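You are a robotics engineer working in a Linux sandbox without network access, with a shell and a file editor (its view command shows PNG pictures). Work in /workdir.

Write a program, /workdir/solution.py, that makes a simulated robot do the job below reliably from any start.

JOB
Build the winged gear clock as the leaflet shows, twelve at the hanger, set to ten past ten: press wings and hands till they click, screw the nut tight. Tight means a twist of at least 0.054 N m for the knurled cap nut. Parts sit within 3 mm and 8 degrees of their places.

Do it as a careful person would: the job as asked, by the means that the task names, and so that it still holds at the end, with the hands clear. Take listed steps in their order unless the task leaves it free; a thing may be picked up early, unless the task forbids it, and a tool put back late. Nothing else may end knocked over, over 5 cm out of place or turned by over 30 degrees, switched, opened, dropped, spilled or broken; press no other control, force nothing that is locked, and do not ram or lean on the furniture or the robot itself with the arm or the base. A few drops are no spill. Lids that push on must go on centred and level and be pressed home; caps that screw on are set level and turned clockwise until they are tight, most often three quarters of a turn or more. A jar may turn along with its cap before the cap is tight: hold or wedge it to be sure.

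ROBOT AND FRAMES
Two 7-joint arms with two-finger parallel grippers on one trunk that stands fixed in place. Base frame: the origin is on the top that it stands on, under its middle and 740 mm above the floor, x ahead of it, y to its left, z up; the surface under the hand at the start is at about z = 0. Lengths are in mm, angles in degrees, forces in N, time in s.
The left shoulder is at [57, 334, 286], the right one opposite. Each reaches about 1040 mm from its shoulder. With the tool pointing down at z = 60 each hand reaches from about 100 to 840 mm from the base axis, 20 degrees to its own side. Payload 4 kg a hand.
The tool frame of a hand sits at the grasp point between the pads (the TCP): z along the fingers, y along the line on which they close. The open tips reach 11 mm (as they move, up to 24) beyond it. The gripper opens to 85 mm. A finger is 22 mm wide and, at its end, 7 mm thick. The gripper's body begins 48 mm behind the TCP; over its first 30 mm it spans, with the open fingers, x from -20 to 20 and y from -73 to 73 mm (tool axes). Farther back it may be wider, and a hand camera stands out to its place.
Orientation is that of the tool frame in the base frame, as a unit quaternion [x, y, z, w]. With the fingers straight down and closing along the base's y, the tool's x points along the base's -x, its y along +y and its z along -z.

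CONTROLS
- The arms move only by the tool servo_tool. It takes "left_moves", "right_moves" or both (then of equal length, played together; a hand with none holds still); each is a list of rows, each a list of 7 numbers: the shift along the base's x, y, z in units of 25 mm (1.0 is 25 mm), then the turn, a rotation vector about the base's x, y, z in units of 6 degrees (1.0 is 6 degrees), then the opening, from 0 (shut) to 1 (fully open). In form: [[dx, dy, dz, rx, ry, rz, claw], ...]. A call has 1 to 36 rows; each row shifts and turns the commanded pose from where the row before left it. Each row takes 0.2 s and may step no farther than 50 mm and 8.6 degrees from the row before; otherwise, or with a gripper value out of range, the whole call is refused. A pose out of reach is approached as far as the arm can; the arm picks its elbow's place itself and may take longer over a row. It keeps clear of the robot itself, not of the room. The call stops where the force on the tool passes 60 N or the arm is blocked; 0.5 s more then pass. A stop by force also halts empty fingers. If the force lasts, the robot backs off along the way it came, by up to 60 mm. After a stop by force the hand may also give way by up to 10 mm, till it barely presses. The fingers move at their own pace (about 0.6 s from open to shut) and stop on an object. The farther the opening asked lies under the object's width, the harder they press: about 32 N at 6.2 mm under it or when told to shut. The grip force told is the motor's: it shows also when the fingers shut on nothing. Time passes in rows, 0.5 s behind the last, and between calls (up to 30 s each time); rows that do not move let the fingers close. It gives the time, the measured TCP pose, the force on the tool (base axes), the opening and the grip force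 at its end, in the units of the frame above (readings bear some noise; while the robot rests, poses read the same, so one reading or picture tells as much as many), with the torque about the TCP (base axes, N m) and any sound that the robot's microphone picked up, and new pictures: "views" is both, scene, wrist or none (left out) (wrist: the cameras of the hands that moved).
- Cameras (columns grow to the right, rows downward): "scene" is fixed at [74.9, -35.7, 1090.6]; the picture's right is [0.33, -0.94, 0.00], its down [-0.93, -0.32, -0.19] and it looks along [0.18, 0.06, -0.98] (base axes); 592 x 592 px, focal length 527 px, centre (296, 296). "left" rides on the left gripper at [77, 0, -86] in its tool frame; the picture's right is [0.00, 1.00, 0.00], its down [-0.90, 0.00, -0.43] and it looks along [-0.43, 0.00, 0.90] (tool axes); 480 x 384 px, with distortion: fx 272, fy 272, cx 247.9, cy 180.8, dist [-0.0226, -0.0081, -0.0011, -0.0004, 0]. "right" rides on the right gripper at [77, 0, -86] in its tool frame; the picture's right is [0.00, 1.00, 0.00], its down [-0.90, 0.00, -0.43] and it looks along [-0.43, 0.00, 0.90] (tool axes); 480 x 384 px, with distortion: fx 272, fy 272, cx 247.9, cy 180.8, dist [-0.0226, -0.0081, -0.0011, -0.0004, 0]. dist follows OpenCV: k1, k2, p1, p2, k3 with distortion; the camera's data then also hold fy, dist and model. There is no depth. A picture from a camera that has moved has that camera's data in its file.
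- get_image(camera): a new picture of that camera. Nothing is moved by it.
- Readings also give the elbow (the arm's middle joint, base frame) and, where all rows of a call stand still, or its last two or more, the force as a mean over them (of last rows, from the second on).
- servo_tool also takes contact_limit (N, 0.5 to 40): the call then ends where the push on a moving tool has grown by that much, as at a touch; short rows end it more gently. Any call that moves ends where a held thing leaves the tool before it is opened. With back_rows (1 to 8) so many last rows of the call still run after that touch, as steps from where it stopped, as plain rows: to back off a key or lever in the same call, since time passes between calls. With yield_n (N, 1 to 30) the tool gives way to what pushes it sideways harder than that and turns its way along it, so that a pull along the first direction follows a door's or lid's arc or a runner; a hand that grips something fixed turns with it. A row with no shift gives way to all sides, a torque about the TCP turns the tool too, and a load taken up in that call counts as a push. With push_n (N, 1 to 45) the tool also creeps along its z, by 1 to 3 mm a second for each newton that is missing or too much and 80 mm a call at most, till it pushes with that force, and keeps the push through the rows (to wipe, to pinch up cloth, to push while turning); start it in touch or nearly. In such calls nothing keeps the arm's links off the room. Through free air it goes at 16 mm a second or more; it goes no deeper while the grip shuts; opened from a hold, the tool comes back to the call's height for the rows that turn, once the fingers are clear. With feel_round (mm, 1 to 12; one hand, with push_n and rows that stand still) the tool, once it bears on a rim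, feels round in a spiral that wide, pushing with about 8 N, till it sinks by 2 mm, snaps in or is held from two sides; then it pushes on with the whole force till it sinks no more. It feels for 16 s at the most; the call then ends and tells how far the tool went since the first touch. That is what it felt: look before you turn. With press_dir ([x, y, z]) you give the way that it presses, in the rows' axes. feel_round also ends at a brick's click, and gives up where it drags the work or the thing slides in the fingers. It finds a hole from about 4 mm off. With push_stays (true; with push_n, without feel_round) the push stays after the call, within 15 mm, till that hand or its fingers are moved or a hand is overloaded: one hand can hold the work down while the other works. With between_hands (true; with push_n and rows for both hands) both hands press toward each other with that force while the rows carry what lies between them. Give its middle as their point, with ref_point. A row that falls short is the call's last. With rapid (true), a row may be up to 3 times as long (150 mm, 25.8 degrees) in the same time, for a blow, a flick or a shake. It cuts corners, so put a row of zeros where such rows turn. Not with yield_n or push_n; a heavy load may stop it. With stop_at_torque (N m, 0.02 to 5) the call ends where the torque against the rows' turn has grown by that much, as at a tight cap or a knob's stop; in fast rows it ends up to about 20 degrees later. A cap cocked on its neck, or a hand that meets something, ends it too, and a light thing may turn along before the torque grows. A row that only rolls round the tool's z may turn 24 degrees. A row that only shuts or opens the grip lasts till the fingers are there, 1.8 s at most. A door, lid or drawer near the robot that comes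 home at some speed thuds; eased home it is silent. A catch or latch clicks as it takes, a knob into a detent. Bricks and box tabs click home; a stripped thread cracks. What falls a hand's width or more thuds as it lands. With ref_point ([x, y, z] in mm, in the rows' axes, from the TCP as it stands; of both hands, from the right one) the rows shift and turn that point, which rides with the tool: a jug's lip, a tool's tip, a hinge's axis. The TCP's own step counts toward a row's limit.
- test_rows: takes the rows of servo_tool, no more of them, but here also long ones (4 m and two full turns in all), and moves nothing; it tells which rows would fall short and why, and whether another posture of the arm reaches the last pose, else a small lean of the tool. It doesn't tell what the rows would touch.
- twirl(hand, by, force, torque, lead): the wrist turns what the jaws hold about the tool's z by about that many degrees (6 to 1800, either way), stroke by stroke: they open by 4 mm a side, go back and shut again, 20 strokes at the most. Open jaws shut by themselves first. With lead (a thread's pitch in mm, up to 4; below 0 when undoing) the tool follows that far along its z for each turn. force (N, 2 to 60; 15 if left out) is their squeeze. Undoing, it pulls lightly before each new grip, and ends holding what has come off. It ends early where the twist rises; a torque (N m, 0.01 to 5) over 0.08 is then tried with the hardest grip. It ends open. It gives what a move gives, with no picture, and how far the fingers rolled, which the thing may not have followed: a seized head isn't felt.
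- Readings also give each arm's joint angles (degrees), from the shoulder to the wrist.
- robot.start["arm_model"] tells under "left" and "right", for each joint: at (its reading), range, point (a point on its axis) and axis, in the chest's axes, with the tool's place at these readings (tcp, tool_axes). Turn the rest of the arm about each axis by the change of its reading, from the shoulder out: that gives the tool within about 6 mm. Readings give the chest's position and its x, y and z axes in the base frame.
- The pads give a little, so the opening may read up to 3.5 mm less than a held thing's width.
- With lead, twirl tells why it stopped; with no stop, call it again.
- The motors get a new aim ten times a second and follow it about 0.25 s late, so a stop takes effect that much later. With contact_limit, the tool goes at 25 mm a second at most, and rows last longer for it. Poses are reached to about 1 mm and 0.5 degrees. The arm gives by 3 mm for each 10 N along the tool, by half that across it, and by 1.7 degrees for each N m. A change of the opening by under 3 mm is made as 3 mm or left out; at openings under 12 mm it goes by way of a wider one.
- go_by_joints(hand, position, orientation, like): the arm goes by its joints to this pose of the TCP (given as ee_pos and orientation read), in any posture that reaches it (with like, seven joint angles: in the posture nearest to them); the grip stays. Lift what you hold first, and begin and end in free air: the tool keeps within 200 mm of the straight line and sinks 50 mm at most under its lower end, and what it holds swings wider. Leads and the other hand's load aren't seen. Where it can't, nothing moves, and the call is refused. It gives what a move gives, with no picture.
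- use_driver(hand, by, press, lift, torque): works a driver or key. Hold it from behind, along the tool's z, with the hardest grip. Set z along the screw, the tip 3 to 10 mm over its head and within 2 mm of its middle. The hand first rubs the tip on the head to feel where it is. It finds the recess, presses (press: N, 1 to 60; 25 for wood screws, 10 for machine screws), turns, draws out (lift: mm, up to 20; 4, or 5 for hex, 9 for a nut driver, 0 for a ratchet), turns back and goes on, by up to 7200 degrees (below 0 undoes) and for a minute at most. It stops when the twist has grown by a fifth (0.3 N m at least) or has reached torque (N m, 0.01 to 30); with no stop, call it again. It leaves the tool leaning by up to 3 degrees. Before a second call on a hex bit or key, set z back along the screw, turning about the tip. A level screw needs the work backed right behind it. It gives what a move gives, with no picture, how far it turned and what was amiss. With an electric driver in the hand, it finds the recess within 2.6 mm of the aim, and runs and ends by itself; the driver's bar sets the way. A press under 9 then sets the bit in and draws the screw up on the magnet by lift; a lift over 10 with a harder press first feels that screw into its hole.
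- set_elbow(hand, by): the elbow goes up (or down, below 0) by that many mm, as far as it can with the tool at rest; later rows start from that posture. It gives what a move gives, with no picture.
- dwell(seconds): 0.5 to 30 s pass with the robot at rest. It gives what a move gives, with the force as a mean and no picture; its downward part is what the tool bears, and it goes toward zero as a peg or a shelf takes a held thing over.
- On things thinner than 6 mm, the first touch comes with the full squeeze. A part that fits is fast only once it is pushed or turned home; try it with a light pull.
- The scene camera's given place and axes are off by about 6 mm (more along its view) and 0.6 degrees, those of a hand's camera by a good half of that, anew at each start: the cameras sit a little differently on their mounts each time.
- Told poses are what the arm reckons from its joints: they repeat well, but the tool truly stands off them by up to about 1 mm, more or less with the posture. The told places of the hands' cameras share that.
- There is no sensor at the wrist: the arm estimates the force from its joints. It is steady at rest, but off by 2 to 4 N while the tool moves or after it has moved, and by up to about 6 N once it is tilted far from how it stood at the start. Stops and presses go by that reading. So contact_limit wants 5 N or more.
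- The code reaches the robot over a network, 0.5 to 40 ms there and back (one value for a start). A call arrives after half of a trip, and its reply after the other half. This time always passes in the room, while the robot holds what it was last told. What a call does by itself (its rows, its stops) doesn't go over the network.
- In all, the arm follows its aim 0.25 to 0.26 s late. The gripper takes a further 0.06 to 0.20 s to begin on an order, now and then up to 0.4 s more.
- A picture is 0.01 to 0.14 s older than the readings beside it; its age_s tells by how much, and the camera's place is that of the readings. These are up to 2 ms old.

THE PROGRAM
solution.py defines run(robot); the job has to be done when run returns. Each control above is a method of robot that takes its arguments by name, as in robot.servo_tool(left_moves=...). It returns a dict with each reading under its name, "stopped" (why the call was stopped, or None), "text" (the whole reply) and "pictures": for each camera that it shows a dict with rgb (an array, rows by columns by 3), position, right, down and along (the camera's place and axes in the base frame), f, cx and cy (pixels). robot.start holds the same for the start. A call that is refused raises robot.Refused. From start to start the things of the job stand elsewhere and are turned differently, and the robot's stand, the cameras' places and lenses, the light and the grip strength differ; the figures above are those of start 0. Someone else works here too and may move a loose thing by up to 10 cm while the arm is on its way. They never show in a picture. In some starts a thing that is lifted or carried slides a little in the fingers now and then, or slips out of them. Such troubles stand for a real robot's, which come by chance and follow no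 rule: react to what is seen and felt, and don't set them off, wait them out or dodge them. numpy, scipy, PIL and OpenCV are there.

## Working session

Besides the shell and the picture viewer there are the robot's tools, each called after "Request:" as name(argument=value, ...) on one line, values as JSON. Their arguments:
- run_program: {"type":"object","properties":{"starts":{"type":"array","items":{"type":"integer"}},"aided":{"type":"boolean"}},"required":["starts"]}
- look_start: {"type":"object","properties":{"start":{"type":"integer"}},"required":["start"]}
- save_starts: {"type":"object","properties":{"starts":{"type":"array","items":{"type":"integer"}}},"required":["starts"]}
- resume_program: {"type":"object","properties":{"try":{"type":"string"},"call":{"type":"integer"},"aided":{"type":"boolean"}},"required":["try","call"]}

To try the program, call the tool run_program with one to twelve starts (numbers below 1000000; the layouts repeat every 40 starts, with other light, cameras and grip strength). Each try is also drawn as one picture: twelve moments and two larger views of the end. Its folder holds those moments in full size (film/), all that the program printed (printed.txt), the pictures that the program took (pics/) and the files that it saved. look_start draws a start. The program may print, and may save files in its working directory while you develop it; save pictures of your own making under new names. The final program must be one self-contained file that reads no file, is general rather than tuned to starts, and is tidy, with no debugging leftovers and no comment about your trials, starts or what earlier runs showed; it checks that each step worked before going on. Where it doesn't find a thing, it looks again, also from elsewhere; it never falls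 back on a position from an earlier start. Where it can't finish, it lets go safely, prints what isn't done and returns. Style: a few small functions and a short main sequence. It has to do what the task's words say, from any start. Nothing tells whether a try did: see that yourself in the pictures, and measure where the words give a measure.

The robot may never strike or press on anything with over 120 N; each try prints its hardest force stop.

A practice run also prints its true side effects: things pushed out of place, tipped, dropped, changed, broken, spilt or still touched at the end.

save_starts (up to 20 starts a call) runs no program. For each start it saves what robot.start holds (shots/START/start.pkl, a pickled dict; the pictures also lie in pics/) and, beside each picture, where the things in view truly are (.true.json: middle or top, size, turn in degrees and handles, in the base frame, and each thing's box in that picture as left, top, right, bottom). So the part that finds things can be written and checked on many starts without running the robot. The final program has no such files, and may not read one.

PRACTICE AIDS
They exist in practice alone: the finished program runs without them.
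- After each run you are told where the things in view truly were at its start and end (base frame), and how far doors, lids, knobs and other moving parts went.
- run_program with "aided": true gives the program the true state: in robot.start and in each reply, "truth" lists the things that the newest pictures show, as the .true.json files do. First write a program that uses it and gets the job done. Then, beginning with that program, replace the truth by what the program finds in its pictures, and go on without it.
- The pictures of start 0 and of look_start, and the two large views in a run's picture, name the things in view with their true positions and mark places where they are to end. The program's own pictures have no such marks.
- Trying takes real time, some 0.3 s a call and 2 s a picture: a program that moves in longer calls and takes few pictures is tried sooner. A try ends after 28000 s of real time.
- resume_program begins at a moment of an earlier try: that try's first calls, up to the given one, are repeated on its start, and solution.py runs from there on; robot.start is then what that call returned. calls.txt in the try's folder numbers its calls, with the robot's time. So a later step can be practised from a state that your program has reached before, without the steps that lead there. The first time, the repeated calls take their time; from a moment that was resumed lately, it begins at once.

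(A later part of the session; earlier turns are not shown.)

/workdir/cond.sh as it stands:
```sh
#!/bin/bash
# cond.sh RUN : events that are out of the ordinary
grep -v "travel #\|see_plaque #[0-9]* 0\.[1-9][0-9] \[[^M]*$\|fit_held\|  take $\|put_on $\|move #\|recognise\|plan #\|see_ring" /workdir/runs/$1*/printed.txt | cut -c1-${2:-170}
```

```bash
cd /workdir; ./cond.sh 014_start22 150 | head -90
```

```text
  29    71  adjust #11 right [-6.3  3.6 -2.5] [ 0.2 -0.  -0. ] [0.48, 0.47, 0.47, 0.47]
  38   101  adjust #15 left [-2.6  1.8 -0.8] [ 0.2 -0.1 -0.1] [0.48, 0.47, 0.48, 0.44]
  99   270  install =========== steel gear
 105   284    confirm #37 right 0.40 [ 358.  -525.6   15.3] tilt 1 err [-1.   2.4  1.3] t1/0 y-0
 124   315    misfit #43 steel gear 0.33 [0.1 0.1 0.7] tilt 1.2 yaw -0.4 err [-1.8  0.9  0.8] t1/0 y-0
 124   315  install =========== copper gear
 130   324    confirm #45 right 0.41 [ 215.1 -459.5   14.5] tilt 1 err [-0.9  1.5  0.5] t1/0 y-0
 149   354    misfit #51 copper gear 0.43 [ 0.3 -0.2  0.3] tilt 0.6 yaw -10.3 err [-1.7  0.9  0.6] t1/0 y-0
 149   354  install =========== brass gear
 155   364    confirm #53 right 0.48 [ 343.4 -596.7   15.4] tilt 0 err [-0.6  1.3  1.4] t0/0 y0
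 174   395    misfit #59 brass gear 0.47 [-0.3  0.2  0.4] tilt 1.1 yaw 3.2 err [-1.5  1.8  0.6] t1/0 y0
 174   395  install =========== numeral ring
 178   406    confirm #61 right 0.00 [188.4  72.5  14.6] tilt 0 err [-2.6  0.5  1.6] t0/0 y-1
 197   435    misfit #67 numeral ring 0.41 [ 0.9  0.  -0.9] tilt 1.0 yaw -0.9 err [-1.4  1.1 -0.3] t1/0 y-1
 197   435  install =========== left wing
 203   445    confirm #69 right 0.31 [454.9 133.7   8.8] tilt 9 err [-2.5  0.9 -1.7] t9/8 y1
 224   481    misfit #75 left wing 0.37 [ 1.8 -0.2  0.3] tilt 4.3 yaw 3.8 err [-3.1  1.6 -0.6] t4/6 y1
 224   481    press 
 230   491     HEARD snap
 237   498    misfit #78 left wing 0.34 [ 0.9 -0.4 -0.8] tilt 1.3 yaw 3.0 err [-2.8  1.3 -0.3] t1/0 y1
 237   498  install =========== right wing
 244   515    confirm #80 left 0.33 [389.9  36.2  12.7] tilt 0 err [-0.6  0.1 -0.9] t0/0 y-2
right wing: the fingers met something
 256   534    confirm #83 left 0.36 [390.1  36.3  12.8] tilt 0 err [-0.4  0.3 -0.8] t0/0 y-2
 275   566    misfit #89 right wing 0.36 [-1.2 -0.4  0.8] tilt 1.7 yaw -0.7 err [0.7 1.3 0.3] t2/0 y-1
 275   566    press 
 281   576     HEARD snap
 288   582    misfit #92 right wing 0.34 [-0.8 -0.4 -0.3] tilt 1.2 yaw -0.9 err [ 0.5  1.1 -0.4] t1/0 y-1
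 288   582  install =========== black gear
 295   596    confirm #94 right 0.36 [ 229.3 -530.2   15. ] tilt 0 err [-0.7  1.8  1. ] t0/0 y-0
black gear: the fingers met something
 307   613    confirm #97 right 0.39 [ 229.3 -529.8   15. ] tilt 1 err [-0.7  2.2  1. ] t1/0 y0
black gear: its seat is out of reach with this grasp
 325   645   set_down 
 337   662    confirm #105 right 0.35 [340.7   4.8  14.7] tilt 1 err [-2.3  0.8  0.7] t1/0 y-0
black gear: its seat is out of reach with this grasp
 365   708   set_down 
 377   722     hunt black gear near [330.    4.2  14. ]
black gear: it lay elsewhere
 395   743    confirm #123 right 0.39 [311.4 -75.9   5.3] tilt 0 err [-1.6  1.1 -0.7] t0/0 y0
black gear: the fingers met something
 407   757    confirm #126 right 0.37 [311.6 -75.5   5.1] tilt 0 err [-1.4  1.5 -0.9] t0/0 y0
black gear: the fingers met something
 419   768    confirm #129 right 0.38 [311.7 -75.9   5.6] tilt 1 err [-1.3  1.1 -0.4] t1/0 y0
black gear: it has been moved
 430   784    confirm #132 right 0.36 [312.2 -76.7   7.1] tilt 1 err [-0.8  0.3  1.1] t1/0 y0
black gear: the fingers met something
 442   799    confirm #135 right 0.39 [311.6 -75.9   5.7] tilt 1 err [-1.4  1.1 -0.3] t1/0 y-0
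black gear: the fingers met something
 454   813    confirm #138 right 0.40 [311.4 -75.7   5.1] tilt 1 err [-1.6  2.3 -0.9] t1/0 y-0
black gear: the fingers met something
Not done: black gear, verdigris gear, hour hand, minute hand, cap nut
 461   825  drift 150.5 pictures 140 real 1048 cpu 219
```

```bash
cd /workdir; f=runs/014_start6/printed.txt; awk '$1>=309 && $1<=341' $f | cut -c1-190; echo; awk '$1>=737 && $1<=757' $f | cut -c1-190; echo;  awk '$1>=879 && $1<=891' $f | cut -c1-220;  awk '$1>=991 && $1<=1000' $f | cut -c1-220; tail -5 $f
```

```text
 309   625     recognise #99 [431.  45.  14.] ['right 0.28'] missing 0
 309   625    confirm #99 left 0.28 [430.3  44.4  15.9] tilt 7 err [-0.3 -1.3  2.3] t7/0 y-3
 309   625    plan #99 left lean -0 hub [ 0.   0.  23.1] seat
 311   631    travel #99 left JOINTS [ 41.1  42.4  -2.2  91.    3.9  53.8 -89.2] off 13.5 at [415.4  16.3  74.2] elbow [277.1, 147.9, 597.0]
 313   634    move #100 {'contact_limit': 8} touch off [ 0.1 -0.8 -0.8] F [-0.3  2.4  2.8]
 314   635    move #100 shut 16.3
 315   636   put_on 
 316   641     travel #100 left JOINTS [ 61.   66.1 -32.   36.8  29.2  81.8  14. ] off 1.3 at [ 300.6 -311.2  109.1] elbow [250.9, -2.0, 460.0]
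 317   641     fit_held #101 0.25 hub [ 1.7  0.3 23.1] turned [ 0.   1.2 -3.4] w 16.3 | on seat [ 0.6  0.1 61.8] 3.7 err [-0.8 -0.   1.6] t1/7 y-2
 317   641     see_plaque #101 0.22 [ 351.1 -229.1   -0.2] -124.2  err [ 0.5 -1.1] -1
 318   644     move #101 {'contact_limit': 8}  off [ 0.1  1.3 -0. ] F [ 0.6 -0.1 -1.9]
 319   644     fit_held #102 0.24 hub [ 1.6 -0.2 23. ] turned [-0.1 -0.3 -3.8] w 16.3 | on seat [-1.5 -0.2 12.2] 0.4 err [-0.1  0.5  1.3] t1/7 y-2
 319   644     see_plaque #102 0.15 [ 350.8 -228.9    0.5] -125.1  err [ 0.1 -1.1] -2
 321   647    move #102 {'contact_limit': 6} touch off [0.3 0.8 9.9] F [-0.3  1.3 -0.6]
 322   647    fit_held #103 0.25 hub [ 1.6 -0.1 22.9] turned [ 0.1 -0.4 -4. ] w 16.0 | on seat [-0.9 -0.2  7. ] 0.1 err [0.3 0.  1.5] t0/5 y-2
 323   650    travel #103 left JOINTS [ 53.   59.2 -36.4  46.9  30.5  81.3  41. ] off 0.9 at [ 332.4 -259.1  149.3] elbow [282.0, 47.0, 503.9]
 326   655    see_plaque #105 0.28 [ 350.7 -228.5    0. ] -123.8 MOVED err [ 0.2 -0.5] -1
 328   663     travel #105 left JOINTS [ 61.9  66.3 -29.3  35.5  26.3  82.1  15.3] off 1.9 at [ 299.3 -313.1  108.4] elbow [246.0, -6.0, 458.0]
 329   663     fit_held #106 0.25 hub [ 2.  -0.4 23.5] turned [-0.1  0.9 -3.7] w 16.0 | on seat [ 2.7 -0.4 60.9] 3.8 err [ 0.5 -0.2  1.4] t1/6 y-2
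 329   663     see_plaque #106 0.23 [ 351.6 -229.1   -0.2] -124.6  err [ 1.  -1.2] -2
 330   666     move #106 {'contact_limit': 8}  off [-2.2  0.1 -0.9] F [-0.7  1.6 -0.3]
 331   666     fit_held #107 0.23 hub [ 1.8 -0.1 22. ] turned [ 0.2 -1.  -3.9] w 16.0 | on seat [ 1.  -2.3 12.5] 0.3 err [ 0.3 -0.1  2.2] t2/6 y-1
 331   666     see_plaque #107 0.14 [ 350.7 -229.     0.3] -124.9  err [ 0.1 -1.1] -2
 333   669    move #107 {'contact_limit': 6} touch off [-1.7 -0.2 10.9] F [ 0.3  0.8 -1.7]
 334   669    fit_held #108 0.25 hub [ 1.9 -0.2 22.4] turned [ 0.3 -0.8 -3.9] w 16.0 | on seat [ 1.2 -1.4  7.5] 0.0 err [ 0.4 -0.2  1.9] t0/5 y-2
 335   672    travel #108 left JOINTS [ 53.8  58.2 -33.5  48.1  28.7  79.7  41.3] off 0.6 at [ 332.7 -259.4  148.9] elbow [275.0, 46.9, 511.1]
 338   677    see_plaque #110 0.29 [ 350.8 -228.8   -0. ] -123.9 MOVED err [ 0.3 -0.8] -1
 341   685     fit_held #111 0.22 hub [ 8.8 -0.2 21.9] turned [ 0.3 -0.  -4.5] w 16.0 | on seat [ 8.4  3.2 63.3] 4.3 err [ 0.4 -0.4  1.4] t0/3 y-2
 341   685     see_plaque #111 0.23 [ 351.3 -228.9   -0.3] -124.1  err [ 0.8 -1. ] -1
 341   685   set_down 

 737  1372     recognise #248 [ 228. -530.   15.] ['black 0.39', 'hour  0.14-', 'minut 0.14-'] missing 0
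 737  1372    confirm #248 right 0.39 [ 228.7 -530.2   14.9] tilt 1 err [ 1.7 -1.2  0.9] t1/0 y0
 737  1372    plan #248 right lean -0 hub [ 0.  -0.  23.1] seat
 741  1380    move #249 {'contact_limit': 8}  off [-0.3 -0.9  0.6] F [ 1.  -0.3 -0.7]
 742  1381    move #249 shut 13.6
 743  1382   put_on 
 744  1386     travel #249 right JOINTS [ -4.8  18.6 -31.6 133.4  18.7  32.4  24.5] off 1.5 at [ 310.6 -234.1  110.3] elbow [190.0, -347.2, 685.9]
 745  1386     fit_held #250 0.23 hub [-3.4  0.9 26.3] turned [-0.5  5.4 -0.8] w 13.6 | on seat [ 3.7  1.6 52. ] 0.7 err [-0.1 -1.8 -1.9] t5/1 y1
 745  1386     see_plaque #250 0.37 [ 351.1 -228.9   -0. ] -123.3  err [ 1.6 -0.8] -0
 746  1390     move #250 {'contact_limit': 8}  off [-0.6 -1.7  1.1] F [-1.3 -0.5 -0.3]
 747  1390     fit_held #251 0.24 hub [-2.   0.3 23.3] turned [ 0.6 -1.7  2.3] w 13.6 | on seat [ 1.  -0.4 20. ] -3.2 err [0.8 0.5 0.9] t7/6 y-3
 747  1390     see_plaque #251 0.31 [ 350.7 -228.8    0.1] -123.2  err [ 1.3 -0.8] -0
 748  1391     move #251 {'contact_limit': 8}  off [ 0.1 -1.2  1.2] F [-0.8 -0.8 -1.8]
 749  1391     fit_held #252 0.21 hub [-3.1  0.7 25.5] turned [ 0.1  3.7 -0.7] w 13.6 | on seat [ 1.6  1.2 15. ] 2.8 err [ 0.9 -1.  -0.9] t5/1 y1
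 749  1391     see_plaque #252 0.34 [ 350.7 -228.9    0.1] -123.2  err [ 1.3 -0.9] -0
 750  1393     move #252 {'contact_limit': 8}  off [-0.6 -1.1  1.1] F [-1.7  0.2 -2.7]
 751  1393     fit_held #253 0.25 hub [-3.1  1.  25.6] turned [-0.3  6.4 -0.4] w 13.6 | on seat [ 1.2  0.5 17. ] -0.2 err [ 0.6 -1.2 -0.9] t2/5 y1
 751  1393     see_plaque #253 0.32 [ 350.8 -229.     0.2] -123.2  err [ 1.3 -0.9] -0
 752  1395     move #253 {'contact_limit': 8}  off [ 0.3 -1.3  0.8] F [-1.4  1.8 -2. ]
 753  1395     fit_held #254 0.25 hub [-3.7  0.7 26.1] turned [-0.3  6.7 -0.7] w 13.6 | on seat [ 1.6  0.8 16.4] 0.1 err [-0.2 -1.5 -1.3] t0/7 y1
 753  1395     see_plaque #254 0.30 [ 350.7 -229.1    0.1] -123.2  err [ 1.3 -1.1] -0
 754  1400     move #254 {'contact_limit': 8}  off [ 0.5 -1.4  0.5] F [ 0.3 -0.9 -2.5]
 755  1400     fit_held #255 0.21 hub [-1.7 -0.9 24.7] turned [0.1 0.5 1.3] w 13.6 | on seat [ 0.9  3.3 17.8] -1.9 err [ 1.4  0.9 -0.2] t7/7 y-1
 755  1400     see_plaque #255 0.31 [ 351.2 -228.2   -0.1] -123.3  err [ 1.7 -0.1] -0
 755  1400   set_down 

 879  1602     recognise #293 [ 435. -486.   13.] ['minut 0.42'] missing 0
 879  1602    confirm #293 right 0.42 [ 434.7 -486.3   13.1] tilt 0 err [ 0.6 -0.4  1.1] t0/0 y0
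 879  1602    plan #293 right lean -0 hub [ 0.  -0.  22.1] seat
 881  1606    travel #293 right JOINTS [-31.8  34.3 -18.6 110.7  17.5  37.2  62.2] off 7.9 at [ 453.2 -462.5   77.5] elbow [257.2, -458.9, 634.8]
 883  1609    move #294 {'contact_limit': 8} touch off [ 0.3  0.5 -3. ] F [0.  1.4 0.8]
 885  1611   take 
 885  1611    plan #294 right lean -0 hub [ 0.  -0.  22.1] seat
 891  1618     recognise #296 [ 435. -486.   13.] ['minut 0.43'] missing 0
 891  1618    confirm #296 right 0.43 [ 434.6 -486.1   12.8] tilt 0 err [ 0.5 -0.2  0.8] t0/0 y1
 891  1618    plan #296 right lean -0 hub [ 4.  -0.  23.1] seat
 991  1770     recognise #324 [ 490. -621.    8.] ['cap n 0.51'] missing 0
 991  1770    confirm #324 right 0.51 [ 489.8 -620.7    7.8] tilt 0 err [ 0.8 -0.8  0.8] t0/0 y-0
 991  1770    plan #324 right lean -0 hub [ 0.  0. 19.] seat
 993  1774    travel #324 right JOINTS [-31.1  43.2   6.1  89.7  -6.1  47.8  14.7] off 8.2 at [ 486.7 -622.9   69.6] elbow [304.0, -483.9, 592.0]
 995  1777    move #325 {'contact_limit': 8} touch off [-2.9 -2.5 -2.6] F [-1.4  1.   1.4]
 997  1778   take 
 997  1778    plan #325 right lean -0 hub [ 0. -0. 19.] seat
1038  2012    see_plaque #336 0.37 [ 348.9 -227.4   -0. ] -123.3  err [ 1.4 -0.3] -0
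1038  2012    misfit #336 cap nut 0.43 [ 0.   0.3 -3.9] tilt 0.4 yaw 8.7 err [ 1.1 -0.6  1.1] t0/0 y-0
1039  2017  travel #336 right JOINTS [ 25.2 -21.6  68.1  93.   19.9  94.9 -26.8] off 0.4 at [ 162.5 -612.   399.6] elbow [-71.0, -401.9, 679.0]
The clock is built.
1039  2017  drift 68.1 pictures 337 real 3074 cpu 427
```

```bash
cd /workdir; ./cond.sh 014_start2 150 | tail -n +14 | head -70; echo; ./cond.sh 014_start16 150 | head -80
```

```text
/workdir/runs/014_start2/printed.txt: 207   449   set_down 
/workdir/runs/014_start2/printed.txt: 220   472     hunt brass gear near [380.  -20.9   6. ]
/workdir/runs/014_start2/printed.txt:brass gear: it lay elsewhere
/workdir/runs/014_start2/printed.txt: 238   504    confirm #78 left 0.46 [324.6 -78.9   7. ] tilt 0 err [-0.4 -0.9  1. ] t0/0 y-0
/workdir/runs/014_start2/printed.txt: 257   531    misfit #84 brass gear 0.47 [ 0.3 -0.4  0.5] tilt 0.9 yaw -0.4 err [ 0.1 -0.4  0.7] t1/0 y-0
/workdir/runs/014_start2/printed.txt: 257   531  install =========== numeral ring
/workdir/runs/014_start2/printed.txt: 261   539    confirm #86 left 0.00 [152.2 123.7  13.6] tilt 6 err [ 0.2 -0.3  0.6] t6/6 y-1
/workdir/runs/014_start2/printed.txt: 280   567    misfit #92 numeral ring 0.42 [-0.1 -0.8 -0.6] tilt 1.3 yaw -0.7 err [-0.2 -1.  -0.1] t1/0 y-1
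/workdir/runs/014_start2/printed.txt: 280   567  install =========== left wing
/workdir/runs/014_start2/printed.txt: 286   578    confirm #94 left 0.35 [375.  230.9  12.7] tilt 9 err [ 1.  -1.6  1. ] t9/8 y0
/workdir/runs/014_start2/printed.txt: 287   587    STOPPED servo_tool stopped in row 15 (left hand): the arm was blocked (upper arm on something outsi
/workdir/runs/014_start2/printed.txt:left wing: the arm stopped on its way
/workdir/runs/014_start2/printed.txt: 295   594    confirm #96 left 0.34 [375.  231.   12.4] tilt 10 err [ 1.  -1.5  0.7] t10/8 y1
/workdir/runs/014_start2/printed.txt: 312   626    see_plaque #102 0.34 [ 237.1 -143.8   -0. ] 77.9 MOVED err [-0.7 -0.9] -0
/workdir/runs/014_start2/printed.txt: 324   647    see_plaque #107 0.34 [ 237.3 -143.3    0. ] 77.8 MOVED err [-0.5 -0.4] -0
/workdir/runs/014_start2/printed.txt: 336   664    see_plaque #112 0.33 [ 237.1 -143.3    0. ] 77.8 MOVED err [-0.7 -0.4] -0
/workdir/runs/014_start2/printed.txt: 348   684    see_plaque #117 0.32 [ 236.7 -142.7    0. ] 77.3 MOVED err [-1.1  0.3] -1
/workdir/runs/014_start2/printed.txt: 368   714    see_plaque #125 0.34 [ 236.7 -142.6    0. ] 77.4 MOVED err [-0.1  0.3] -1
/workdir/runs/014_start2/printed.txt: 380   731    see_plaque #130 0.34 [ 236.6 -142.9   -0. ] 77.3 MOVED err [-0.2  0. ] -1
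/workdir/runs/014_start2/printed.txt: 392   749    see_plaque #135 0.34 [ 236.2 -141.8   -0. ] 76.7 MOVED err [-0.6 -0.7] -0
/workdir/runs/014_start2/printed.txt:left wing: it did not go onto its pin
/workdir/runs/014_start2/printed.txt: 393   752   set_down 
/workdir/runs/014_start2/printed.txt: 405   767    confirm #137 left 0.33 [356.7 -39.1   5.5] tilt 0 err [ 0.4  0.5 -0.1] t0/0 y1
/workdir/runs/014_start2/printed.txt: 422   796    see_plaque #143 0.32 [ 236.3 -141.9    0. ] 76.8 MOVED err [-0.5  0.2] -0
/workdir/runs/014_start2/printed.txt: 434   814    see_plaque #148 0.34 [ 235.9 -141.7   -0. ] 76.2 MOVED err [-0.8 -0.5] -1
/workdir/runs/014_start2/printed.txt: 446   836    see_plaque #153 0.32 [ 236.1 -141.7    0. ] 76.3 MOVED err [-0.7 -0.6] -1
/workdir/runs/014_start2/printed.txt: 458   853    see_plaque #158 0.32 [ 235.7 -141.1    0. ] 76.1 MOVED err [-1.   0.1] 0
/workdir/runs/014_start2/printed.txt: 467   868     see_plaque #162 0.31 [ 235.9 -141.3   -0. ] 75.9 MOVED err [-0.9 -0.1] -0
/workdir/runs/014_start2/printed.txt: 478   885    see_plaque #167 0.34 [ 235.2 -140.8    0. ] 75.6 MOVED err [-0.5 -0.6] -0
/workdir/runs/014_start2/printed.txt: 490   902    see_plaque #172 0.34 [ 235.5 -140.9   -0. ] 75.5 MOVED err [-0.2 -0.6] -1
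/workdir/runs/014_start2/printed.txt: 502   922    see_plaque #177 0.32 [ 235.5 -140.9   -0. ] 75.5 MOVED err [-0.3 -0.7] -0
/workdir/runs/014_start2/printed.txt: 511   939     see_plaque #181 0.33 [ 235.3 -140.8    0. ] 75.5 MOVED err [-0.4 -0.5] -1
/workdir/runs/014_start2/printed.txt: 522   955    see_plaque #186 0.33 [ 235.5 -140.7   -0. ] 75.6 MOVED err [-0.2 -0.5] -0
/workdir/runs/014_start2/printed.txt:left wing: it did not go onto its pin
/workdir/runs/014_start2/printed.txt: 523   959   set_down 
/workdir/runs/014_start2/printed.txt: 535   975    confirm #188 left 0.30 [354.3 -38.6   5.6] tilt 0 err [-0. -0. -0.] t0/0 y1
/workdir/runs/014_start2/printed.txt: 556  1005    misfit #194 left wing 0.25 [-1.2 -1.9 10.7] tilt 24.2 yaw -1.0 err [ 1.1 -1.   6.3] t24/23 y2
/workdir/runs/014_start2/printed.txt:left wing: it is not on its seat
/workdir/runs/014_start2/printed.txt: 564  1017    confirm #196 left 0.28 [ 182.4 -254.1   19.3] tilt 23 err [-1.   0.4 -0.5] t23/23 y-0
/workdir/runs/014_start2/printed.txt:left wing: the fingers met something
/workdir/runs/014_start2/printed.txt: 577  1041    confirm #199 left 0.32 [ 182.8 -256.    17.4] tilt 20 err [ 0.4  0.5 -1.4] t20/21 y-1
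/workdir/runs/014_start2/printed.txt:left wing: the fingers met something
/workdir/runs/014_start2/printed.txt: 589  1054    confirm #202 left 0.31 [ 182.7 -255.8   17.4] tilt 20 err [ 0.3  0.7 -1.4] t20/21 y-1
/workdir/runs/014_start2/printed.txt:left wing: the fingers met something
/workdir/runs/014_start2/printed.txt: 601  1069    confirm #205 left 0.31 [ 182.3 -256.    17.5] tilt 19 err [-0.   0.6 -1.2] t19/21 y-1
/workdir/runs/014_start2/printed.txt:left wing: the fingers met something
/workdir/runs/014_start2/printed.txt: 613  1084    confirm #208 left 0.30 [ 182.6 -256.    17.5] tilt 21 err [ 0.2  0.5 -1.3] t21/21 y-0
/workdir/runs/014_start2/printed.txt:left wing: the fingers met something
/workdir/runs/014_start2/printed.txt: 625  1101    confirm #211 left 0.32 [ 181.6 -256.3   19.2] tilt 21 err [0.2 1.2 0.5] t21/21 y-1
/workdir/runs/014_start2/printed.txt:left wing: the fingers met something
/workdir/runs/014_start2/printed.txt:Not done: left wing, right wing, black gear, verdigris gear, hour hand, minute hand, cap nut
/workdir/runs/014_start2/printed.txt: 632  1112  drift 145.2 pictures 213 real 1575 cpu 320
/workdir/runs/014_start22/printed.txt:  29    71  adjust #11 right [-6.3  3.6 -2.5] [ 0.2 -0.  -0. ] [0.48, 0.47, 0.47, 0.47]
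/workdir/runs/014_start22/printed.txt:  38   101  adjust #15 left [-2.6  1.8 -0.8] [ 0.2 -0.1 -0.1] [0.48, 0.47, 0.48, 0.44]
/workdir/runs/014_start22/printed.txt:  99   270  install =========== steel gear
/workdir/runs/014_start22/printed.txt: 105   284    confirm #37 right 0.40 [ 358.  -525.6   15.3] tilt 1 err [-1.   2.4  1.3] t1/0 y-0
/workdir/runs/014_start22/printed.txt: 124   315    misfit #43 steel gear 0.33 [0.1 0.1 0.7] tilt 1.2 yaw -0.4 err [-1.8  0.9  0.8] t1/0 y-0
/workdir/runs/014_start22/printed.txt: 124   315  install =========== copper gear
/workdir/runs/014_start22/printed.txt: 130   324    confirm #45 right 0.41 [ 215.1 -459.5   14.5] tilt 1 err [-0.9  1.5  0.5] t1/0 y-0
/workdir/runs/014_start22/printed.txt: 149   354    misfit #51 copper gear 0.43 [ 0.3 -0.2  0.3] tilt 0.6 yaw -10.3 err [-1.7  0.9  0.6] t1/0 y-0
/workdir/runs/014_start22/printed.txt: 149   354  install =========== brass gear
/workdir/runs/014_start22/printed.txt: 155   364    confirm #53 right 0.48 [ 343.4 -596.7   15.4] tilt 0 err [-0.6  1.3  1.4] t0/0 y0
/workdir/runs/014_start22/printed.txt: 174   395    misfit #59 brass gear 0.47 [-0.3  0.2  0.4] tilt 1.1 yaw 3.2 err [-1.5  1.8  0.6] t1/0 y0
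/workdir/runs/014_start22/printed.txt: 174   395  install =========== numeral ring
/workdir/runs/014_start22/printed.txt: 178   406    confirm #61 right 0.00 [188.4  72.5  14.6] tilt 0 err [-2.6  0.5  1.6] t0/0 y-1
/workdir/runs/014_start22/printed.txt: 197   435    misfit #67 numeral ring 0.41 [ 0.9  0.  -0.9] tilt 1.0 yaw -0.9 err [-1.4  1.1 -0.3] t1/0 y-1
/workdir/runs/014_start22/printed.txt: 197   435  install =========== left wing
/workdir/runs/014_start22/printed.txt: 203   445    confirm #69 right 0.31 [454.9 133.7   8.8] tilt 9 err [-2.5  0.9 -1.7] t9/8 y1
/workdir/runs/014_start22/printed.txt: 224   481    misfit #75 left wing 0.37 [ 1.8 -0.2  0.3] tilt 4.3 yaw 3.8 err [-3.1  1.6 -0.6] t4/6 y1
/workdir/runs/014_start22/printed.txt: 224   481    press 

  29    74  adjust #11 right [ 2.6  1.9 -4.9] [ 0.2  0.  -0. ] [0.46, 0.5, 0.48, 0.48]
  38   102  adjust #15 left [-0.7 -0.5  1.1] [0.1 0.1 0.1] [0.46, 0.46, 0.47, 0.45]
 100   266  install =========== steel gear
 106   284    confirm #37 left 0.31 [ 350.5 -281.1   15.9] tilt 1 err [ 0.5 -0.1  1.9] t1/0 y-0
 133   326    misfit #46 steel gear 0.30 [-0.3  0.2  0.5] tilt 0.6 yaw -1.0 err [0.2 0.6 0.9] t1/0 y1
 133   326  install =========== copper gear
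 139   334    confirm #48 left 0.47 [ 279.5 -178.7   14.6] tilt 0 err [0.5 0.3 0.6] t0/0 y0
 170   384    misfit #59 copper gear 0.45 [-0.4 -0.5  0.8] tilt 1.3 yaw 0.7 err [0.  0.9 1. ] t1/0 y0
 170   384  install =========== brass gear
 177   399    confirm #61 right 0.44 [ 352.6 -339.8   11.2] tilt 13 err [-0.4  1.2  0.2] t13/13 y-0
 196   431    misfit #67 brass gear 0.45 [-0.2 -0.3  0.7] tilt 0.6 yaw 7.8 err [-0.5  1.   0.8] t1/0 y0
 196   431  install =========== numeral ring
 201   444    confirm #69 left 0.00 [234.6 406.9  14.4] tilt 0 err [ 0.6 -0.1  1.4] t0/0 y-0
 220   472    misfit #75 numeral ring 0.43 [ 0.5 -0.7 -1.1] tilt 0.7 yaw 0.1 err [-0.7  0.5 -0.6] t1/0 y-0
 220   472  install =========== left wing
 226   482    confirm #77 left 0.34 [464.1 482.8  14.8] tilt 0 err [-0.6 -0.8  1.2] t0/0 y0
left wing: its seat is out of reach with this grasp
 238   502   set_down 
 250   517    confirm #83 left 0.38 [391.  -10.6   5.8] tilt 1 err [-0.5  0.5  0.2] t1/0 y1
 271   554    misfit #89 left wing 0.28 [ 1.4 -0.3  2.8] tilt 7.0 yaw 0.1 err [-1.   0.4  1.2] t7/6 y1
left wing: it is not on its seat
 279   573    confirm #91 left 0.25 [487.6 106.   23.8] tilt 5 err [-1.  -0.2  1.1] t5/6 y0
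 310   622    misfit #101 left wing 0.30 [ 1.4 -0.6  2.2] tilt 5.5 yaw -2.4 err [-1.1 -0.1  1. ] t6/5 y1
 310   622    press 
 316   637     HEARD snap
 323   648    misfit #104 left wing 0.30 [ 0.4 -0.3  1. ] tilt 3.0 yaw -4.0 err [-1.2  0.2  2.4] t3/0 y0
 323   648  install =========== right wing
 329   658    confirm #106 left 0.29 [468.  351.3  13.6] tilt 1 err [-0.5  0.5 -0. ] t1/0 y-2
 343   688     see_plaque #111 0.27 [368.6 143.5  -0. ] 174.0 MOVED err [-0.4 -0.5] -0
 351   710     see_plaque #115 0.29 [368.4 143.5  -0. ] 173.9 MOVED err [-0.5 -0.5] -0
 359   733     see_plaque #119 0.27 [368.6 143.4   0. ] 174.0 MOVED err [-0.4 -0.6] -0
right wing: it could not be lined up
 359   733   set_down 
 371   749    confirm #121 left 0.38 [379.2   9.9   5.5] tilt 1 err [-0.4  0.6 -0.1] t1/0 y-1
 385   778     see_plaque #126 0.28 [369.5 146.1  -0. ] 174.5 MOVED err [-0.4  0.1] 0
 393   796     see_plaque #130 0.28 [369.3 146.   -0. ] 174.5 MOVED err [-0.6  0. ] 1
 401   815     see_plaque #134 0.28 [369.5 145.9  -0. ] 174.5 MOVED err [-0.4 -0.1] 0
right wing: it could not be lined up
 401   815   set_down 
 413   833    confirm #136 left 0.36 [401.2 -13.    5.9] tilt 0 err [-0.4  0.7  0.3] t0/0 y-1
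 420   845     STOPPED servo_tool stopped in row 4 (left hand): the held thing left the tool; the commanded pose is now the measured one
right wing: the arm stopped on its way
 422   847   hunt right wing near [371.8  10.  111.3]
 450   892     hunt right wing near [354.5  49.3  11.1]
right wing: it lay elsewhere
 474   935    confirm #155 left 0.24 [354.2  49.8  10.7] tilt 157 err [-0.3  0.   0.4] t157/154 y-0
right wing: there is no way to take it
 488   962     hunt right wing near [354.2  49.8  10.7]
right wing: it lay elsewhere
 518  1018    confirm #169 left 0.25 [354.5  49.9  12.4] tilt 147 err [0.1 0.2 2.1] t147/154 y-0
right wing: there is no way to take it
 532  1043    confirm #173 left 0.22 [354.5  49.5  10.5] tilt 161 err [ 0.1 -0.3  0.2] t161/154 y-0
right wing: there is no way to take it
 546  1068    confirm #177 left 0.25 [354.4  49.6  11.3] tilt 158 err [-0.  -0.2  1. ] t158/154 y-0
right wing: there is no way to take it
 560  1095    confirm #181 left 0.25 [354.3  49.7  12. ] tilt 149 err [-0.1 -0.   1.8] t149/154 y-0
right wing: there is no way to take it
Not done: right wing, black gear, verdigris gear, hour hand, minute hand, cap nut
 563  1107  drift 67.8 pictures 182 real 1356 cpu 290
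```

```bash
cd /workdir; grep -l feel_round *.py src_old*/* runs/*/printed.txt runs/*/calls.txt 2>/dev/null | head; sed -n '/def travel/,/def twirl/p' src_old2/d_arm.py; cat dev.py; ls runs; sed -n 305,314p runs/014_start6/calls.txt | cut -c1-250
```

```text
mech.py
    def travel(self, goal, opening=None):
        """Up to a height at which nothing is in the way, across, and down to the goal."""
        start, over = (moved(pose, UP * max(0, TRAVEL - pose[2, 3])) for pose in (self.aim, goal))
        if self.aim[2, 3] < TRAVEL - 5:
            self.move(start)
        for pose in self.route(start, over):
            self.swing(pose)
        if opening is not None and opening != self.opening:
            self.move(opening=opening)
        if not self.move(goal):
            raise Setback("the arm stopped on its way")

    def twirl(self, by, torque):
import pickle,glob,time,sys,types
for f in ('a_base','b_shapes','c_vision','d_arm','e_plan','f_bench'): exec(compile(open(f'/workdir/src/{f}.py').read(),f,'exec'))
from tools import sheet
np.set_printoptions(precision=2,suppress=True,linewidth=170)
RUNS=sorted(glob.glob('/workdir/runs/00[789]*'))
def load(run):
    log=pickle.load(open(run+'/log.pkl','rb'))
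    arms={s:types.SimpleNamespace(mount=np.eye(4),side=s) for s in ('left','right')}
    try:
        for s,m in pickle.load(open(run+'/mounts.pkl','rb')).items(): arms[s].mount=m
    except FileNotFoundError: pass
    T={}
    for l in log:
        A=arms[l['side']]; A.pose=l['pose']; A.width=l['width']
        l['view']=View(l['pic'],A); T.update({t['name']:t for t in l['truth']}); l['T']=dict(T)
    return log,arms
def tplaque(T): t=T['clock plaque']; return frame([*t['centre'][:2],0])@spin(t['yaw'])@frame([0,-9,0])
def draw(view,edges,pose,z=2,box=None,col=(0,0,255)):
    P=apply(pose,edges[:,:3]); eye=origin(inv(pose)@view.pose)
    a,b=[((eye-edges[:,:3])*n).sum(1)>0 for n in (edges[:,6:9],edges[:,9:12])]
    w=(a^b)+(a&b)*edges[:,12]
    uv=view.pixels(P); im=view.rgb[:,:,::-1].copy(); im=np.uint8(255*(im/255)**.75); im[view.clear==0]=im[view.clear==0]*[.85,1,0.6]+[30,0,0]
    o=np.zeros(2) if box is None else uv.mean(0)-box
    sz=(int(480*z),int(384*z)) if box is None else (int(2*box*z),)*2
    im=cv2.warpAffine(im,np.array([[z,0,-o[0]*z],[0,z,-o[1]*z]]),sz,flags=cv2.INTER_CUBIC)
    for p,k in zip((uv-o)*z,w):
        if k>0 and abs(p).max()<3000: cv2.circle(im,(int(p[0]*16),int(p[1]*16)),14,col if k==1 else (0,255,0),-1,cv2.LINE_AA,4)
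    return im
NAME={'brass gear':'large brass gear','black gear':'small black gear','cap nut':'knurled cap nut'}
OFF={'left wing':(25,-17),'right wing':(-25,-17),'hour hand':(0,-18.5),'minute hand':(0,-29.5)}
def perr(p,P,T):
    t=T[NAME.get(p.name,p.name)]; o=OFF.get(p.name,(0,0))
    return apply(P,[[-o[0],-o[1],p.hub.height/2]])[0]-t['centre'],tilt_of(P)-t['tilt'],wrap(yaw_of(P)-t['yaw'],360/p.symmetry)*(t['tilt']<60 and 'cap' not in p.name)
def flat(t): return frame([*t['centre'][:2],0])@spin(t['yaw'])
def tpose(p,T):
    t=T[NAME.get(p.name,p.name)]; o=OFF.get(p.name,(0,0))
    return frame(t['centre'])@spin(t['yaw'])@frame([o[0],o[1],-p.hub.height/2])
class Shot(dict):
    def __missing__(s,k):
        if k=='view':
            pic=dict(s['pic']); pic['rgb']=cv2.imdecode(pic['rgb'],1)
            A=types.SimpleNamespace(mount=s['mount'],side=s['side'],pose=s['pose'],width=s['width'])
            s[k]=View(pic,A); return s[k]
        raise KeyError(k)
def load2(run):
    d=pickle.load(open(glob.glob('/workdir/runs/'+run+'*/log.pkl')[0] if '/' not in run else run+'/log.pkl','rb')); T={}; out=[]
    for l in d['log']:
        T.update({t['name']:t for t in l['truth']}); l=Shot(l); l['T']=dict(T); l['mount']=d['mounts'][l['side']]; out.append(l)
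    return out
def load1(run):
    log=pickle.load(open(run+'/log.pkl','rb')); T={}; out=[]
    try: M=pickle.load(open(run+'/mounts.pkl','rb'))
    except FileNotFoundError: M={}
    for l in log:
        T.update({t['name']:t for t in l['truth']}); l=Shot(l); l['T']=dict(T); l['mount']=M.get(l['side'],np.eye(4))
        l['pic']=dict(l['pic']); l['pic']['rgb']=cv2.imencode('.png',l['pic']['rgb'])[1]; out.append(l)
    return out
002_start1
004_start0
005_start4
006_start4
007_start7
008_start0
008_start17
008_start2
008_start5
009_start13
009_start18
009_start22
009_start26
009_start37
009_start38
010_start36
011_start35
012_start35
013_start35
013_start4
013_start6
014_start16
014_start2
014_start22
014_start35
014_start4
014_start6
305 620.9 s servo_tool
306 620.9 s get_image
307 623.9 s servo_tool
308 624.7 s servo_tool
309 624.7 s get_image
310 630.5 s servo_tool
311 631.3 s servo_tool
312 631.3 s get_image
313 634.1 s servo_tool
314 635.0 s servo_tool
```

```bash
cd /workdir; for s in 4 6 35 16 22 2; do echo "== $s"; awk '/install ====/{name=$5" "$6} /fit_held/{split($0,a,"on seat"); split(a[2],b,"err"); last=b[1]} /contact_limit.: 6/{if(ph=="put")print name, "before", last, "->", $0} /put_on/{ph="put"} /set_down|press|take|screw/{ph=""}' runs/014_start$s/printed.txt | sed 's/  */ /g; s/move #[0-9]* {.contact_limit.: 6}//; s/F \[.*//' | cut -c1-110; done
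```

```text
== 4
steel gear before [ 1. -0.6 16.3] -0.6 -> 136 345  touch off [-0.1 -0.5 2.9] 
copper gear before [-0.2 0.9 16.1] -0.0 -> 161 390  touch off [ 0.4 -0. 4. ] 
brass gear before [-0. 0.9 15.1] 0.3 -> 186 433  touch off [-0.2 -0.4 2.8] 
numeral ring before [-0.6 2. 10.8] -0.1 -> 209 472  touch off [0.9 1.3 3.1] 
left wing before [ 0.9 2. 12.3] 3.1 -> 234 513  touch off [ 1.3 1.1 10.3] 
left wing before [ 1.1 0.1 12.9] 2.5 -> 242 522  touch off [ 0.7 0.1 10.1] 
left wing before [-1.3 -0.2 11.4] 0.4 -> 250 532  touch off [-0.6 -0.7 4.3] 
left wing before [ 0. -0.2 12.2] 2.0 -> 292 591  touch off [-0.5 0.6 10.4] 
left wing before [ 1.2 0.3 12.7] 2.7 -> 300 600  touch off [ 0.4 -0.8 5.1] 
left wing before [-0.2 0. 11.2] -6.2 -> 327 642  touch off [-0.8 -0.5 9.8] 
left wing before [-0.4 0.1 12.3] -0.1 -> 335 653  touch off [ 0.7 -0.1 3.8] 
right wing before [-0.5 -1. 12.3] -0.3 -> 440 818  touch off [-0.6 -1. 6. ] 
black gear before [-0.2 -0.3 15.5] 0.4 -> 493 902  touch off [-0.5 -0.3 4.6] 
verdigris gear before [-0.9 1.2 16.8] -0.5 -> 548 979  touch off [-0.1 0.5 3.5] 
hour hand before [-0.5 -0.1 29.1] -0.7 -> 573 1018  touch off [-0.7 -0.1 7.4] 
minute hand before [-0.5 -1.1 22.5] 0.0 -> 644 1126  touch off [-1.3 -0.1 3.4] 
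cap nut before [-1.6 -0.5 9.1] 6.7 -> 781 1354  touch off [-0.6 0.8 3.2] 
== 6
steel gear before [ 0.6 -0.5 16.7] -0.5 -> 149 368  touch off [-0.5 -0.3 4.3] 
copper gear before [-1. 0.2 15.2] -0.1 -> 174 409  touch off [-0.3 0.5 2.7] 
brass gear before [ 0.9 1.5 15.6] 0.3 -> 199 450  touch off [ 1. -1.7 14.2] 
brass gear before [ 0.5 -0.9 15.1] 0.3 -> 207 459  touch off [-0.6 0.1 2.8] 
numeral ring before [-2.5 -0.2 9.4] -0.0 -> 230 497  touch off [1. 1.6 1.7] 
left wing before [ 0.2 -1.1 11.9] -0.4 -> 281 584  touch off [-0.3 -0.3 3.8] 
right wing before [-1.5 -0.2 12.2] 0.4 -> 321 647  touch off [0.3 0.8 9.9] 
right wing before [ 1. -2.3 12.5] 0.3 -> 333 669  touch off [-1.7 -0.2 10.9] 
right wing before [ 0.1 -0.3 12.4] -0.3 -> 365 724  touch off [-0.1 -0.7 9.5] 
right wing before [-0.8 -1.2 12.8] 0.2 -> 377 746  touch off [-1.2 0.4 8.5] 
right wing before [ 0.6 1.3 11.3] -0.1 -> 463 896  touch off [ 1.4 -1.3 4.8] 
right wing before [ 0.3 -0.8 11.9] -0.0 -> 489 935  touch off [-0.3 0.4 9.2] 
right wing before [-0.3 -0.3 11.8] 0.5 -> 543 1039  touch off [-0. -0.4 10.3] 
right wing before [ 0.6 -1.6 12.6] 0.3 -> 563 1079  touch off [-1.2 -0.4 10.3] 
right wing before [-1. -0.8 11.9] -0.1 -> 571 1089  touch off [-0.3 1.1 9.7] 
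right wing before [-0.3 0.6 11.7] 0.4 -> 585 1113  touch off [ 0.6 -0.5 9.7] 
right wing before [-0.6 -1.5 13. ] -0.1 -> 605 1154  touch off [-1.3 1.1 10.3] 
right wing before [-0.7 -0.1 10.8] -1.2 -> 625 1194  touch off [-0.1 0.4 7.2] 
right wing before [ 1.6 1.5 12.2] -0.8 -> 641 1219  touch off [-0.6 -1.7 7.1] 
right wing before [-0.3 -1.7 11.5] -0.3 -> 653 1240  touch off [-1.2 -0.5 6.8] 
right wing before [-2.6 -0.1 10.6] 0.8 -> 708 1328  touch off [0.4 0.3 6.3] 
black gear before [-1.4 -1.2 15.9] -0.3 -> 781 1441  touch off [-0.3 0.7 11.9] 
black gear before [ 1. -0.8 15.8] 0.5 -> 795 1460  touch off [-0.5 0.1 2.2] 
verdigris gear before [-0.1 1.7 17.8] -0.1 -> 820 1506  touch off [-0.3 -0. 4.7] 
hour hand before [ 1.8 -0.6 30.9] 0.0 -> 845 1547  touch off [-0.3 -1.4 6.1] 
minute hand before [ 0.3 -0.8 21.5] 0.3 -> 903 1633  touch off [-0.4 0.7 17.1] 
minute hand before [-0.2 0.4 22.7] -0.2 -> 911 1640  touch off [ 0.8 0.3 17.4] 
minute hand before [ 0.3 -0. 22. ] 0.7 -> 919 1648  touch off [ 0.4 -0.5 17.6] 
minute hand before [ 0.8 -0. 22.6] -0.2 -> 927 1656  touch off [-0.6 -0.2 3.3] 
cap nut before [-0.4 -0.1 7.7] 0.1 -> 1015 1803  touch off [-0.3 0.1 2.5] 
== 35
steel gear before [ 0.2 0.8 15.8] -0.4 -> 175 432  touch off [ 0.1 -1. 2.5] 
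copper gear before [-0. 1.3 16.8] -0.7 -> 201 479  touch off [ 0.4 -0.6 3.2] 
brass gear before [-0.5 -0.4 16.8] -0.4 -> 226 520  touch off [0.1 0.2 3.1] 
numeral ring before [-1.5 -0.2 6.4] -0.2 -> 249 559  touch off [ 0.1 -0. 2.6] 
left wing before [ 0.9 -0.1 11.9] -0.1 -> 274 604  touch off [-0.1 -0.9 4.8] 
left wing before [ 1. 0.2 12.3] 0.8 -> 286 625  touch off [-0.6 -0.8 4.1] 
left wing before [ 0.1 1. 11.5] 0.5 -> 306 661  touch off [ 0.2 -0.6 9.6] 
left wing before [ 0.7 1.8 12.8] 0.2 -> 318 682  touch off [ 1. -1.4 9.5] 
left wing before [ 0.9 -0.2 12.6] 0.5 -> 330 703  touch off [ 0.5 -0.7 9.3] 
left wing before [-0.1 -1.2 13.4] -1.2 -> 392 816  touch off [-0.8 -0.1 4.4] 
left wing before [ 0.8 1.4 13.1] 2.2 -> 404 835  touch off [-0.4 -1. 4.4] 
left wing before [-0.4 -1.7 11.3] 1.4 -> 458 936  touch off [0.2 0.4 8.4] 
left wing before [ 0.2 -0.5 13.2] 1.7 -> 470 956  touch off [-0.8 1.1 8.7] 
left wing before [ 0.2 -0.1 12.1] 1.1 -> 478 965  touch off [ 0.5 -0. 8.8] 
left wing before [ 0.2 -0.9 12.2] 1.3 -> 486 975  touch off [-0.4 -0.1 3.8] 
left wing before [ 0. 1.1 12. ] 1.6 -> 498 994  touch off [ 0.8 -1. 8.7] 
left wing before [-0.1 1.3 13.9] 1.0 -> 506 1004  touch off [0.2 0.4 8.6] 
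left wing before [ 1. -0. 11.] -0.0 -> 520 1028  touch off [-0.8 -0.8 8. ] 
left wing before [ 0.5 -0.8 12.7] 0.0 -> 532 1050  touch off [-0.2 0.5 3.1] 
left wing before [-0.3 -0.1 12.3] 1.3 -> 768 1474  touch off [-0.3 -0.9 3.7] 
left wing before [ 0.3 -0.1 11.4] -0.1 -> 780 1495  touch off [0.2 0. 8.4] 
left wing before [-1.3 -0.3 12.6] 0.4 -> 792 1514  touch off [0.6 0.3 8.8] 
left wing before [-1. -0.7 12.3] 0.4 -> 804 1536  touch off [-0.2 0.2 3.2] 
left wing before [-0.1 -1.2 12.5] 0.0 -> 816 1557  touch off [-1.2 -0. 3.8] 
left wing before [-1.1 0.3 12.4] -0.2 -> 828 1577  touch off [1. 0.9 9. ] 
left wing before [ 1.3 1.9 13. ] -0.2 -> 840 1596  touch off [ 1.5 -0.9 9.3] 
left wing before [ 2.4 -0.9 10.8] 0.2 -> 852 1614  touch off [-0.6 -1.7 9.2] 
left wing before [-0.1 -1.2 12.5] 0.6 -> 878 1654  touch off [0.3 0.7 8. ] 
left wing before [ 0.7 -2. 12.8] 0.5 -> 886 1663  touch off [-1. 0.1 7.2] 
right wing before [ 0.3 -0.4 12.2] -0.1 -> 1094 2031  touch off [-1.1 0.2 6.9] 
black gear before [-1.9 -0.8 16.8] -1.6 -> 1191 2181  touch off [ 0.4 2. 11.7] 
black gear before [-0.4 -0.3 17.2] 0.6 -> 1199 2190  touch off [-0. -0.9 2.1] 
verdigris gear before [ 0.1 0.9 16.7] 0.1 -> 1225 2242  touch off [ 0.7 -0.9 4.4] 
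hour hand before [ 0.9 -1.3 30.6] -0.0 -> 1250 2278  off [-1.7 -0.1 1.8] 
minute hand before [-1. 0.3 24. ] -0.4 -> 1308 2371  touch off [ 1.5 0.6 16.7] 
minute hand before [ 0.5 -0.5 21.3] -0.2 -> 1316 2379  touch off [-0.5 0.7 14.8] 
minute hand before [ 0.9 -0.4 21.1] 0.2 -> 1346 2415  touch off [ 1.1 -0.9 17.4] 
minute hand before [ 1.1 -0.5 21.8] 0.2 -> 1354 2423  touch off [-0.8 0.6 2.5] 
== 16
steel gear before [-0.3 2.1 16.8] 0.8 -> 118 309  touch off [ 0.1 -1.8 14.6] 
steel gear before [-0.7 -0.9 17. ] 0.5 -> 126 318  touch off [0.2 0.1 3.9] 
copper gear before [-0. 1.4 15.4] 0.6 -> 155 366  touch off [ 0.6 -2.7 12.5] 
copper gear before [ 1.1 -1. 16.1] 0.1 -> 163 375  touch off [-0.2 0.3 1.7] 
brass gear before [-0.5 -0.3 13.6] -0.1 -> 189 422  touch off [-0. 0.2 2.9] 
numeral ring before [-0.4 0. 8.9] 0.3 -> 213 464  touch off [-1.1 0.9 2.4] 
left wing before [-0.4 -1.5 10.8] -0.9 -> 262 540  off [1.2 0.3 1.2] 
left wing before [ 0.7 -1.6 12. ] 0.4 -> 291 598  touch off [-0.5 1.6 11.4] 
left wing before [ 0.2 0. 11.3] -0.3 -> 301 609  touch off [ 0.2 -0.7 6.1] 
== 22
steel gear before [-0.4 0.8 15.5] -0.2 -> 117 307  touch off [ 0.8 -0.7 1.9] 
copper gear before [ 0.5 -0.2 15.4] -0.1 -> 142 346  touch off [-0.3 0.3 2. ] 
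brass gear before [-0.5 -0. 16.2] -0.2 -> 167 388  touch off [ 0.7 -0. 3.3] 
numeral ring before [0.2 0.1 8.4] 0.4 -> 190 425  off [-0.2 -0.2 2. ] 
left wing before [ 0.2 -0.9 11.8] -0.6 -> 215 470  touch off [0.1 0.2 1.9] 
right wing before [-1.3 1. 11.1] 0.7 -> 268 555  touch off [ 0.2 -0.9 2.3] 
black gear before [ 0.7 -1.6 15.4] -3.1 -> 319 636  touch off [-1.4 0.8 9.9] 
black gear before [-1.2 -1.7 16.5] -1.7 -> 349 683  touch off [ 0.3 1.5 11.5] 
black gear before [ 1.8 -3.6 16.9] 1.1 -> 357 700  touch off [-1.1 1.6 12.8] 
== 2
steel gear before [-0.2 0.6 16.1] -0.1 -> 119 308  touch off [-0.1 -0.3 12. ] 
steel gear before [ 0.5 2. 15.8] 0.1 -> 127 317  touch off [-0.6 0.4 2.6] 
copper gear before [-0.6 -0.5 15.5] 0.1 -> 167 396  touch off [ 0.1 -0.6 3.4] 
brass gear before [-0.8 -1. 16.9] -0.1 -> 193 437  off [ 2.4 -0.8 16. ] 
brass gear before [ 0.3 -0.2 16. ] 0.1 -> 250 523  touch off [0.7 0.5 3.2] 
numeral ring before [-0.1 -0.4 9.7] -0.3 -> 273 558  touch off [ 0.1 -0.7 3.2] 
left wing before [-0.1 0.4 10.6] 0.4 -> 307 620  touch off [0.6 0.1 8.9] 
left wing before [-0.7 -0.1 11.6] 0.1 -> 319 639  touch off [ 0.3 -0. 3.2] 
left wing before [-0.3 -0.1 11.1] -0.0 -> 331 659  touch off [-0. -0.5 8.3] 
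left wing before [ 0. -0.3 11.7] -0.2 -> 343 678  touch off [ 0.7 -0.6 3.7] 
left wing before [ 0.7 0.1 11.5] -0.4 -> 355 697  touch off [-0.4 0.8 8.7] 
left wing before [-0.3 0.2 11.4] -0.6 -> 363 706  touch off [-0.1 -0.2 3.8] 
left wing before [-0.4 -0.1 11.1] -0.3 -> 375 726  touch off [ 0.2 -0. 8.5] 
left wing before [-0.6 0.5 11.8] -0.3 -> 387 743  off [-0.1 -1.2 2.5] 
left wing before [ 0.7 -0.8 11.9] 0.2 -> 417 789  touch off [1.1 0.4 6.1] 
left wing before [ 0.3 -0. 12.3] -0.1 -> 429 808  off [0.3 0.7 2.4] 
left wing before [-0.8 -1.1 12.5] -0.3 -> 441 830  touch off [ 0.7 -0.3 7.2] 
left wing before [ 0.6 0.4 11.4] 0.1 -> 453 847  touch off [-0.3 -0. 1.8] 
left wing before [ 1.5 -0.8 12.3] -0.3 -> 473 878  off [1.1 0.9 2.3] 
left wing before [ 1.8 0.3 11.3] -0.3 -> 485 897  touch off [0.7 1.1 7.2] 
left wing before [-0.1 1.3 12.2] 0.1 -> 497 917  touch off [-1. 0.2 7.5] 
left wing before [ 0.3 0. 11.7] 0.0 -> 517 949  touch off [ 1.2 -0.1 6.4] 
left wing before [ 0.9 0.3 11.2] 0.6 -> 547 996  touch off [0.1 0.6 7.1] 
```

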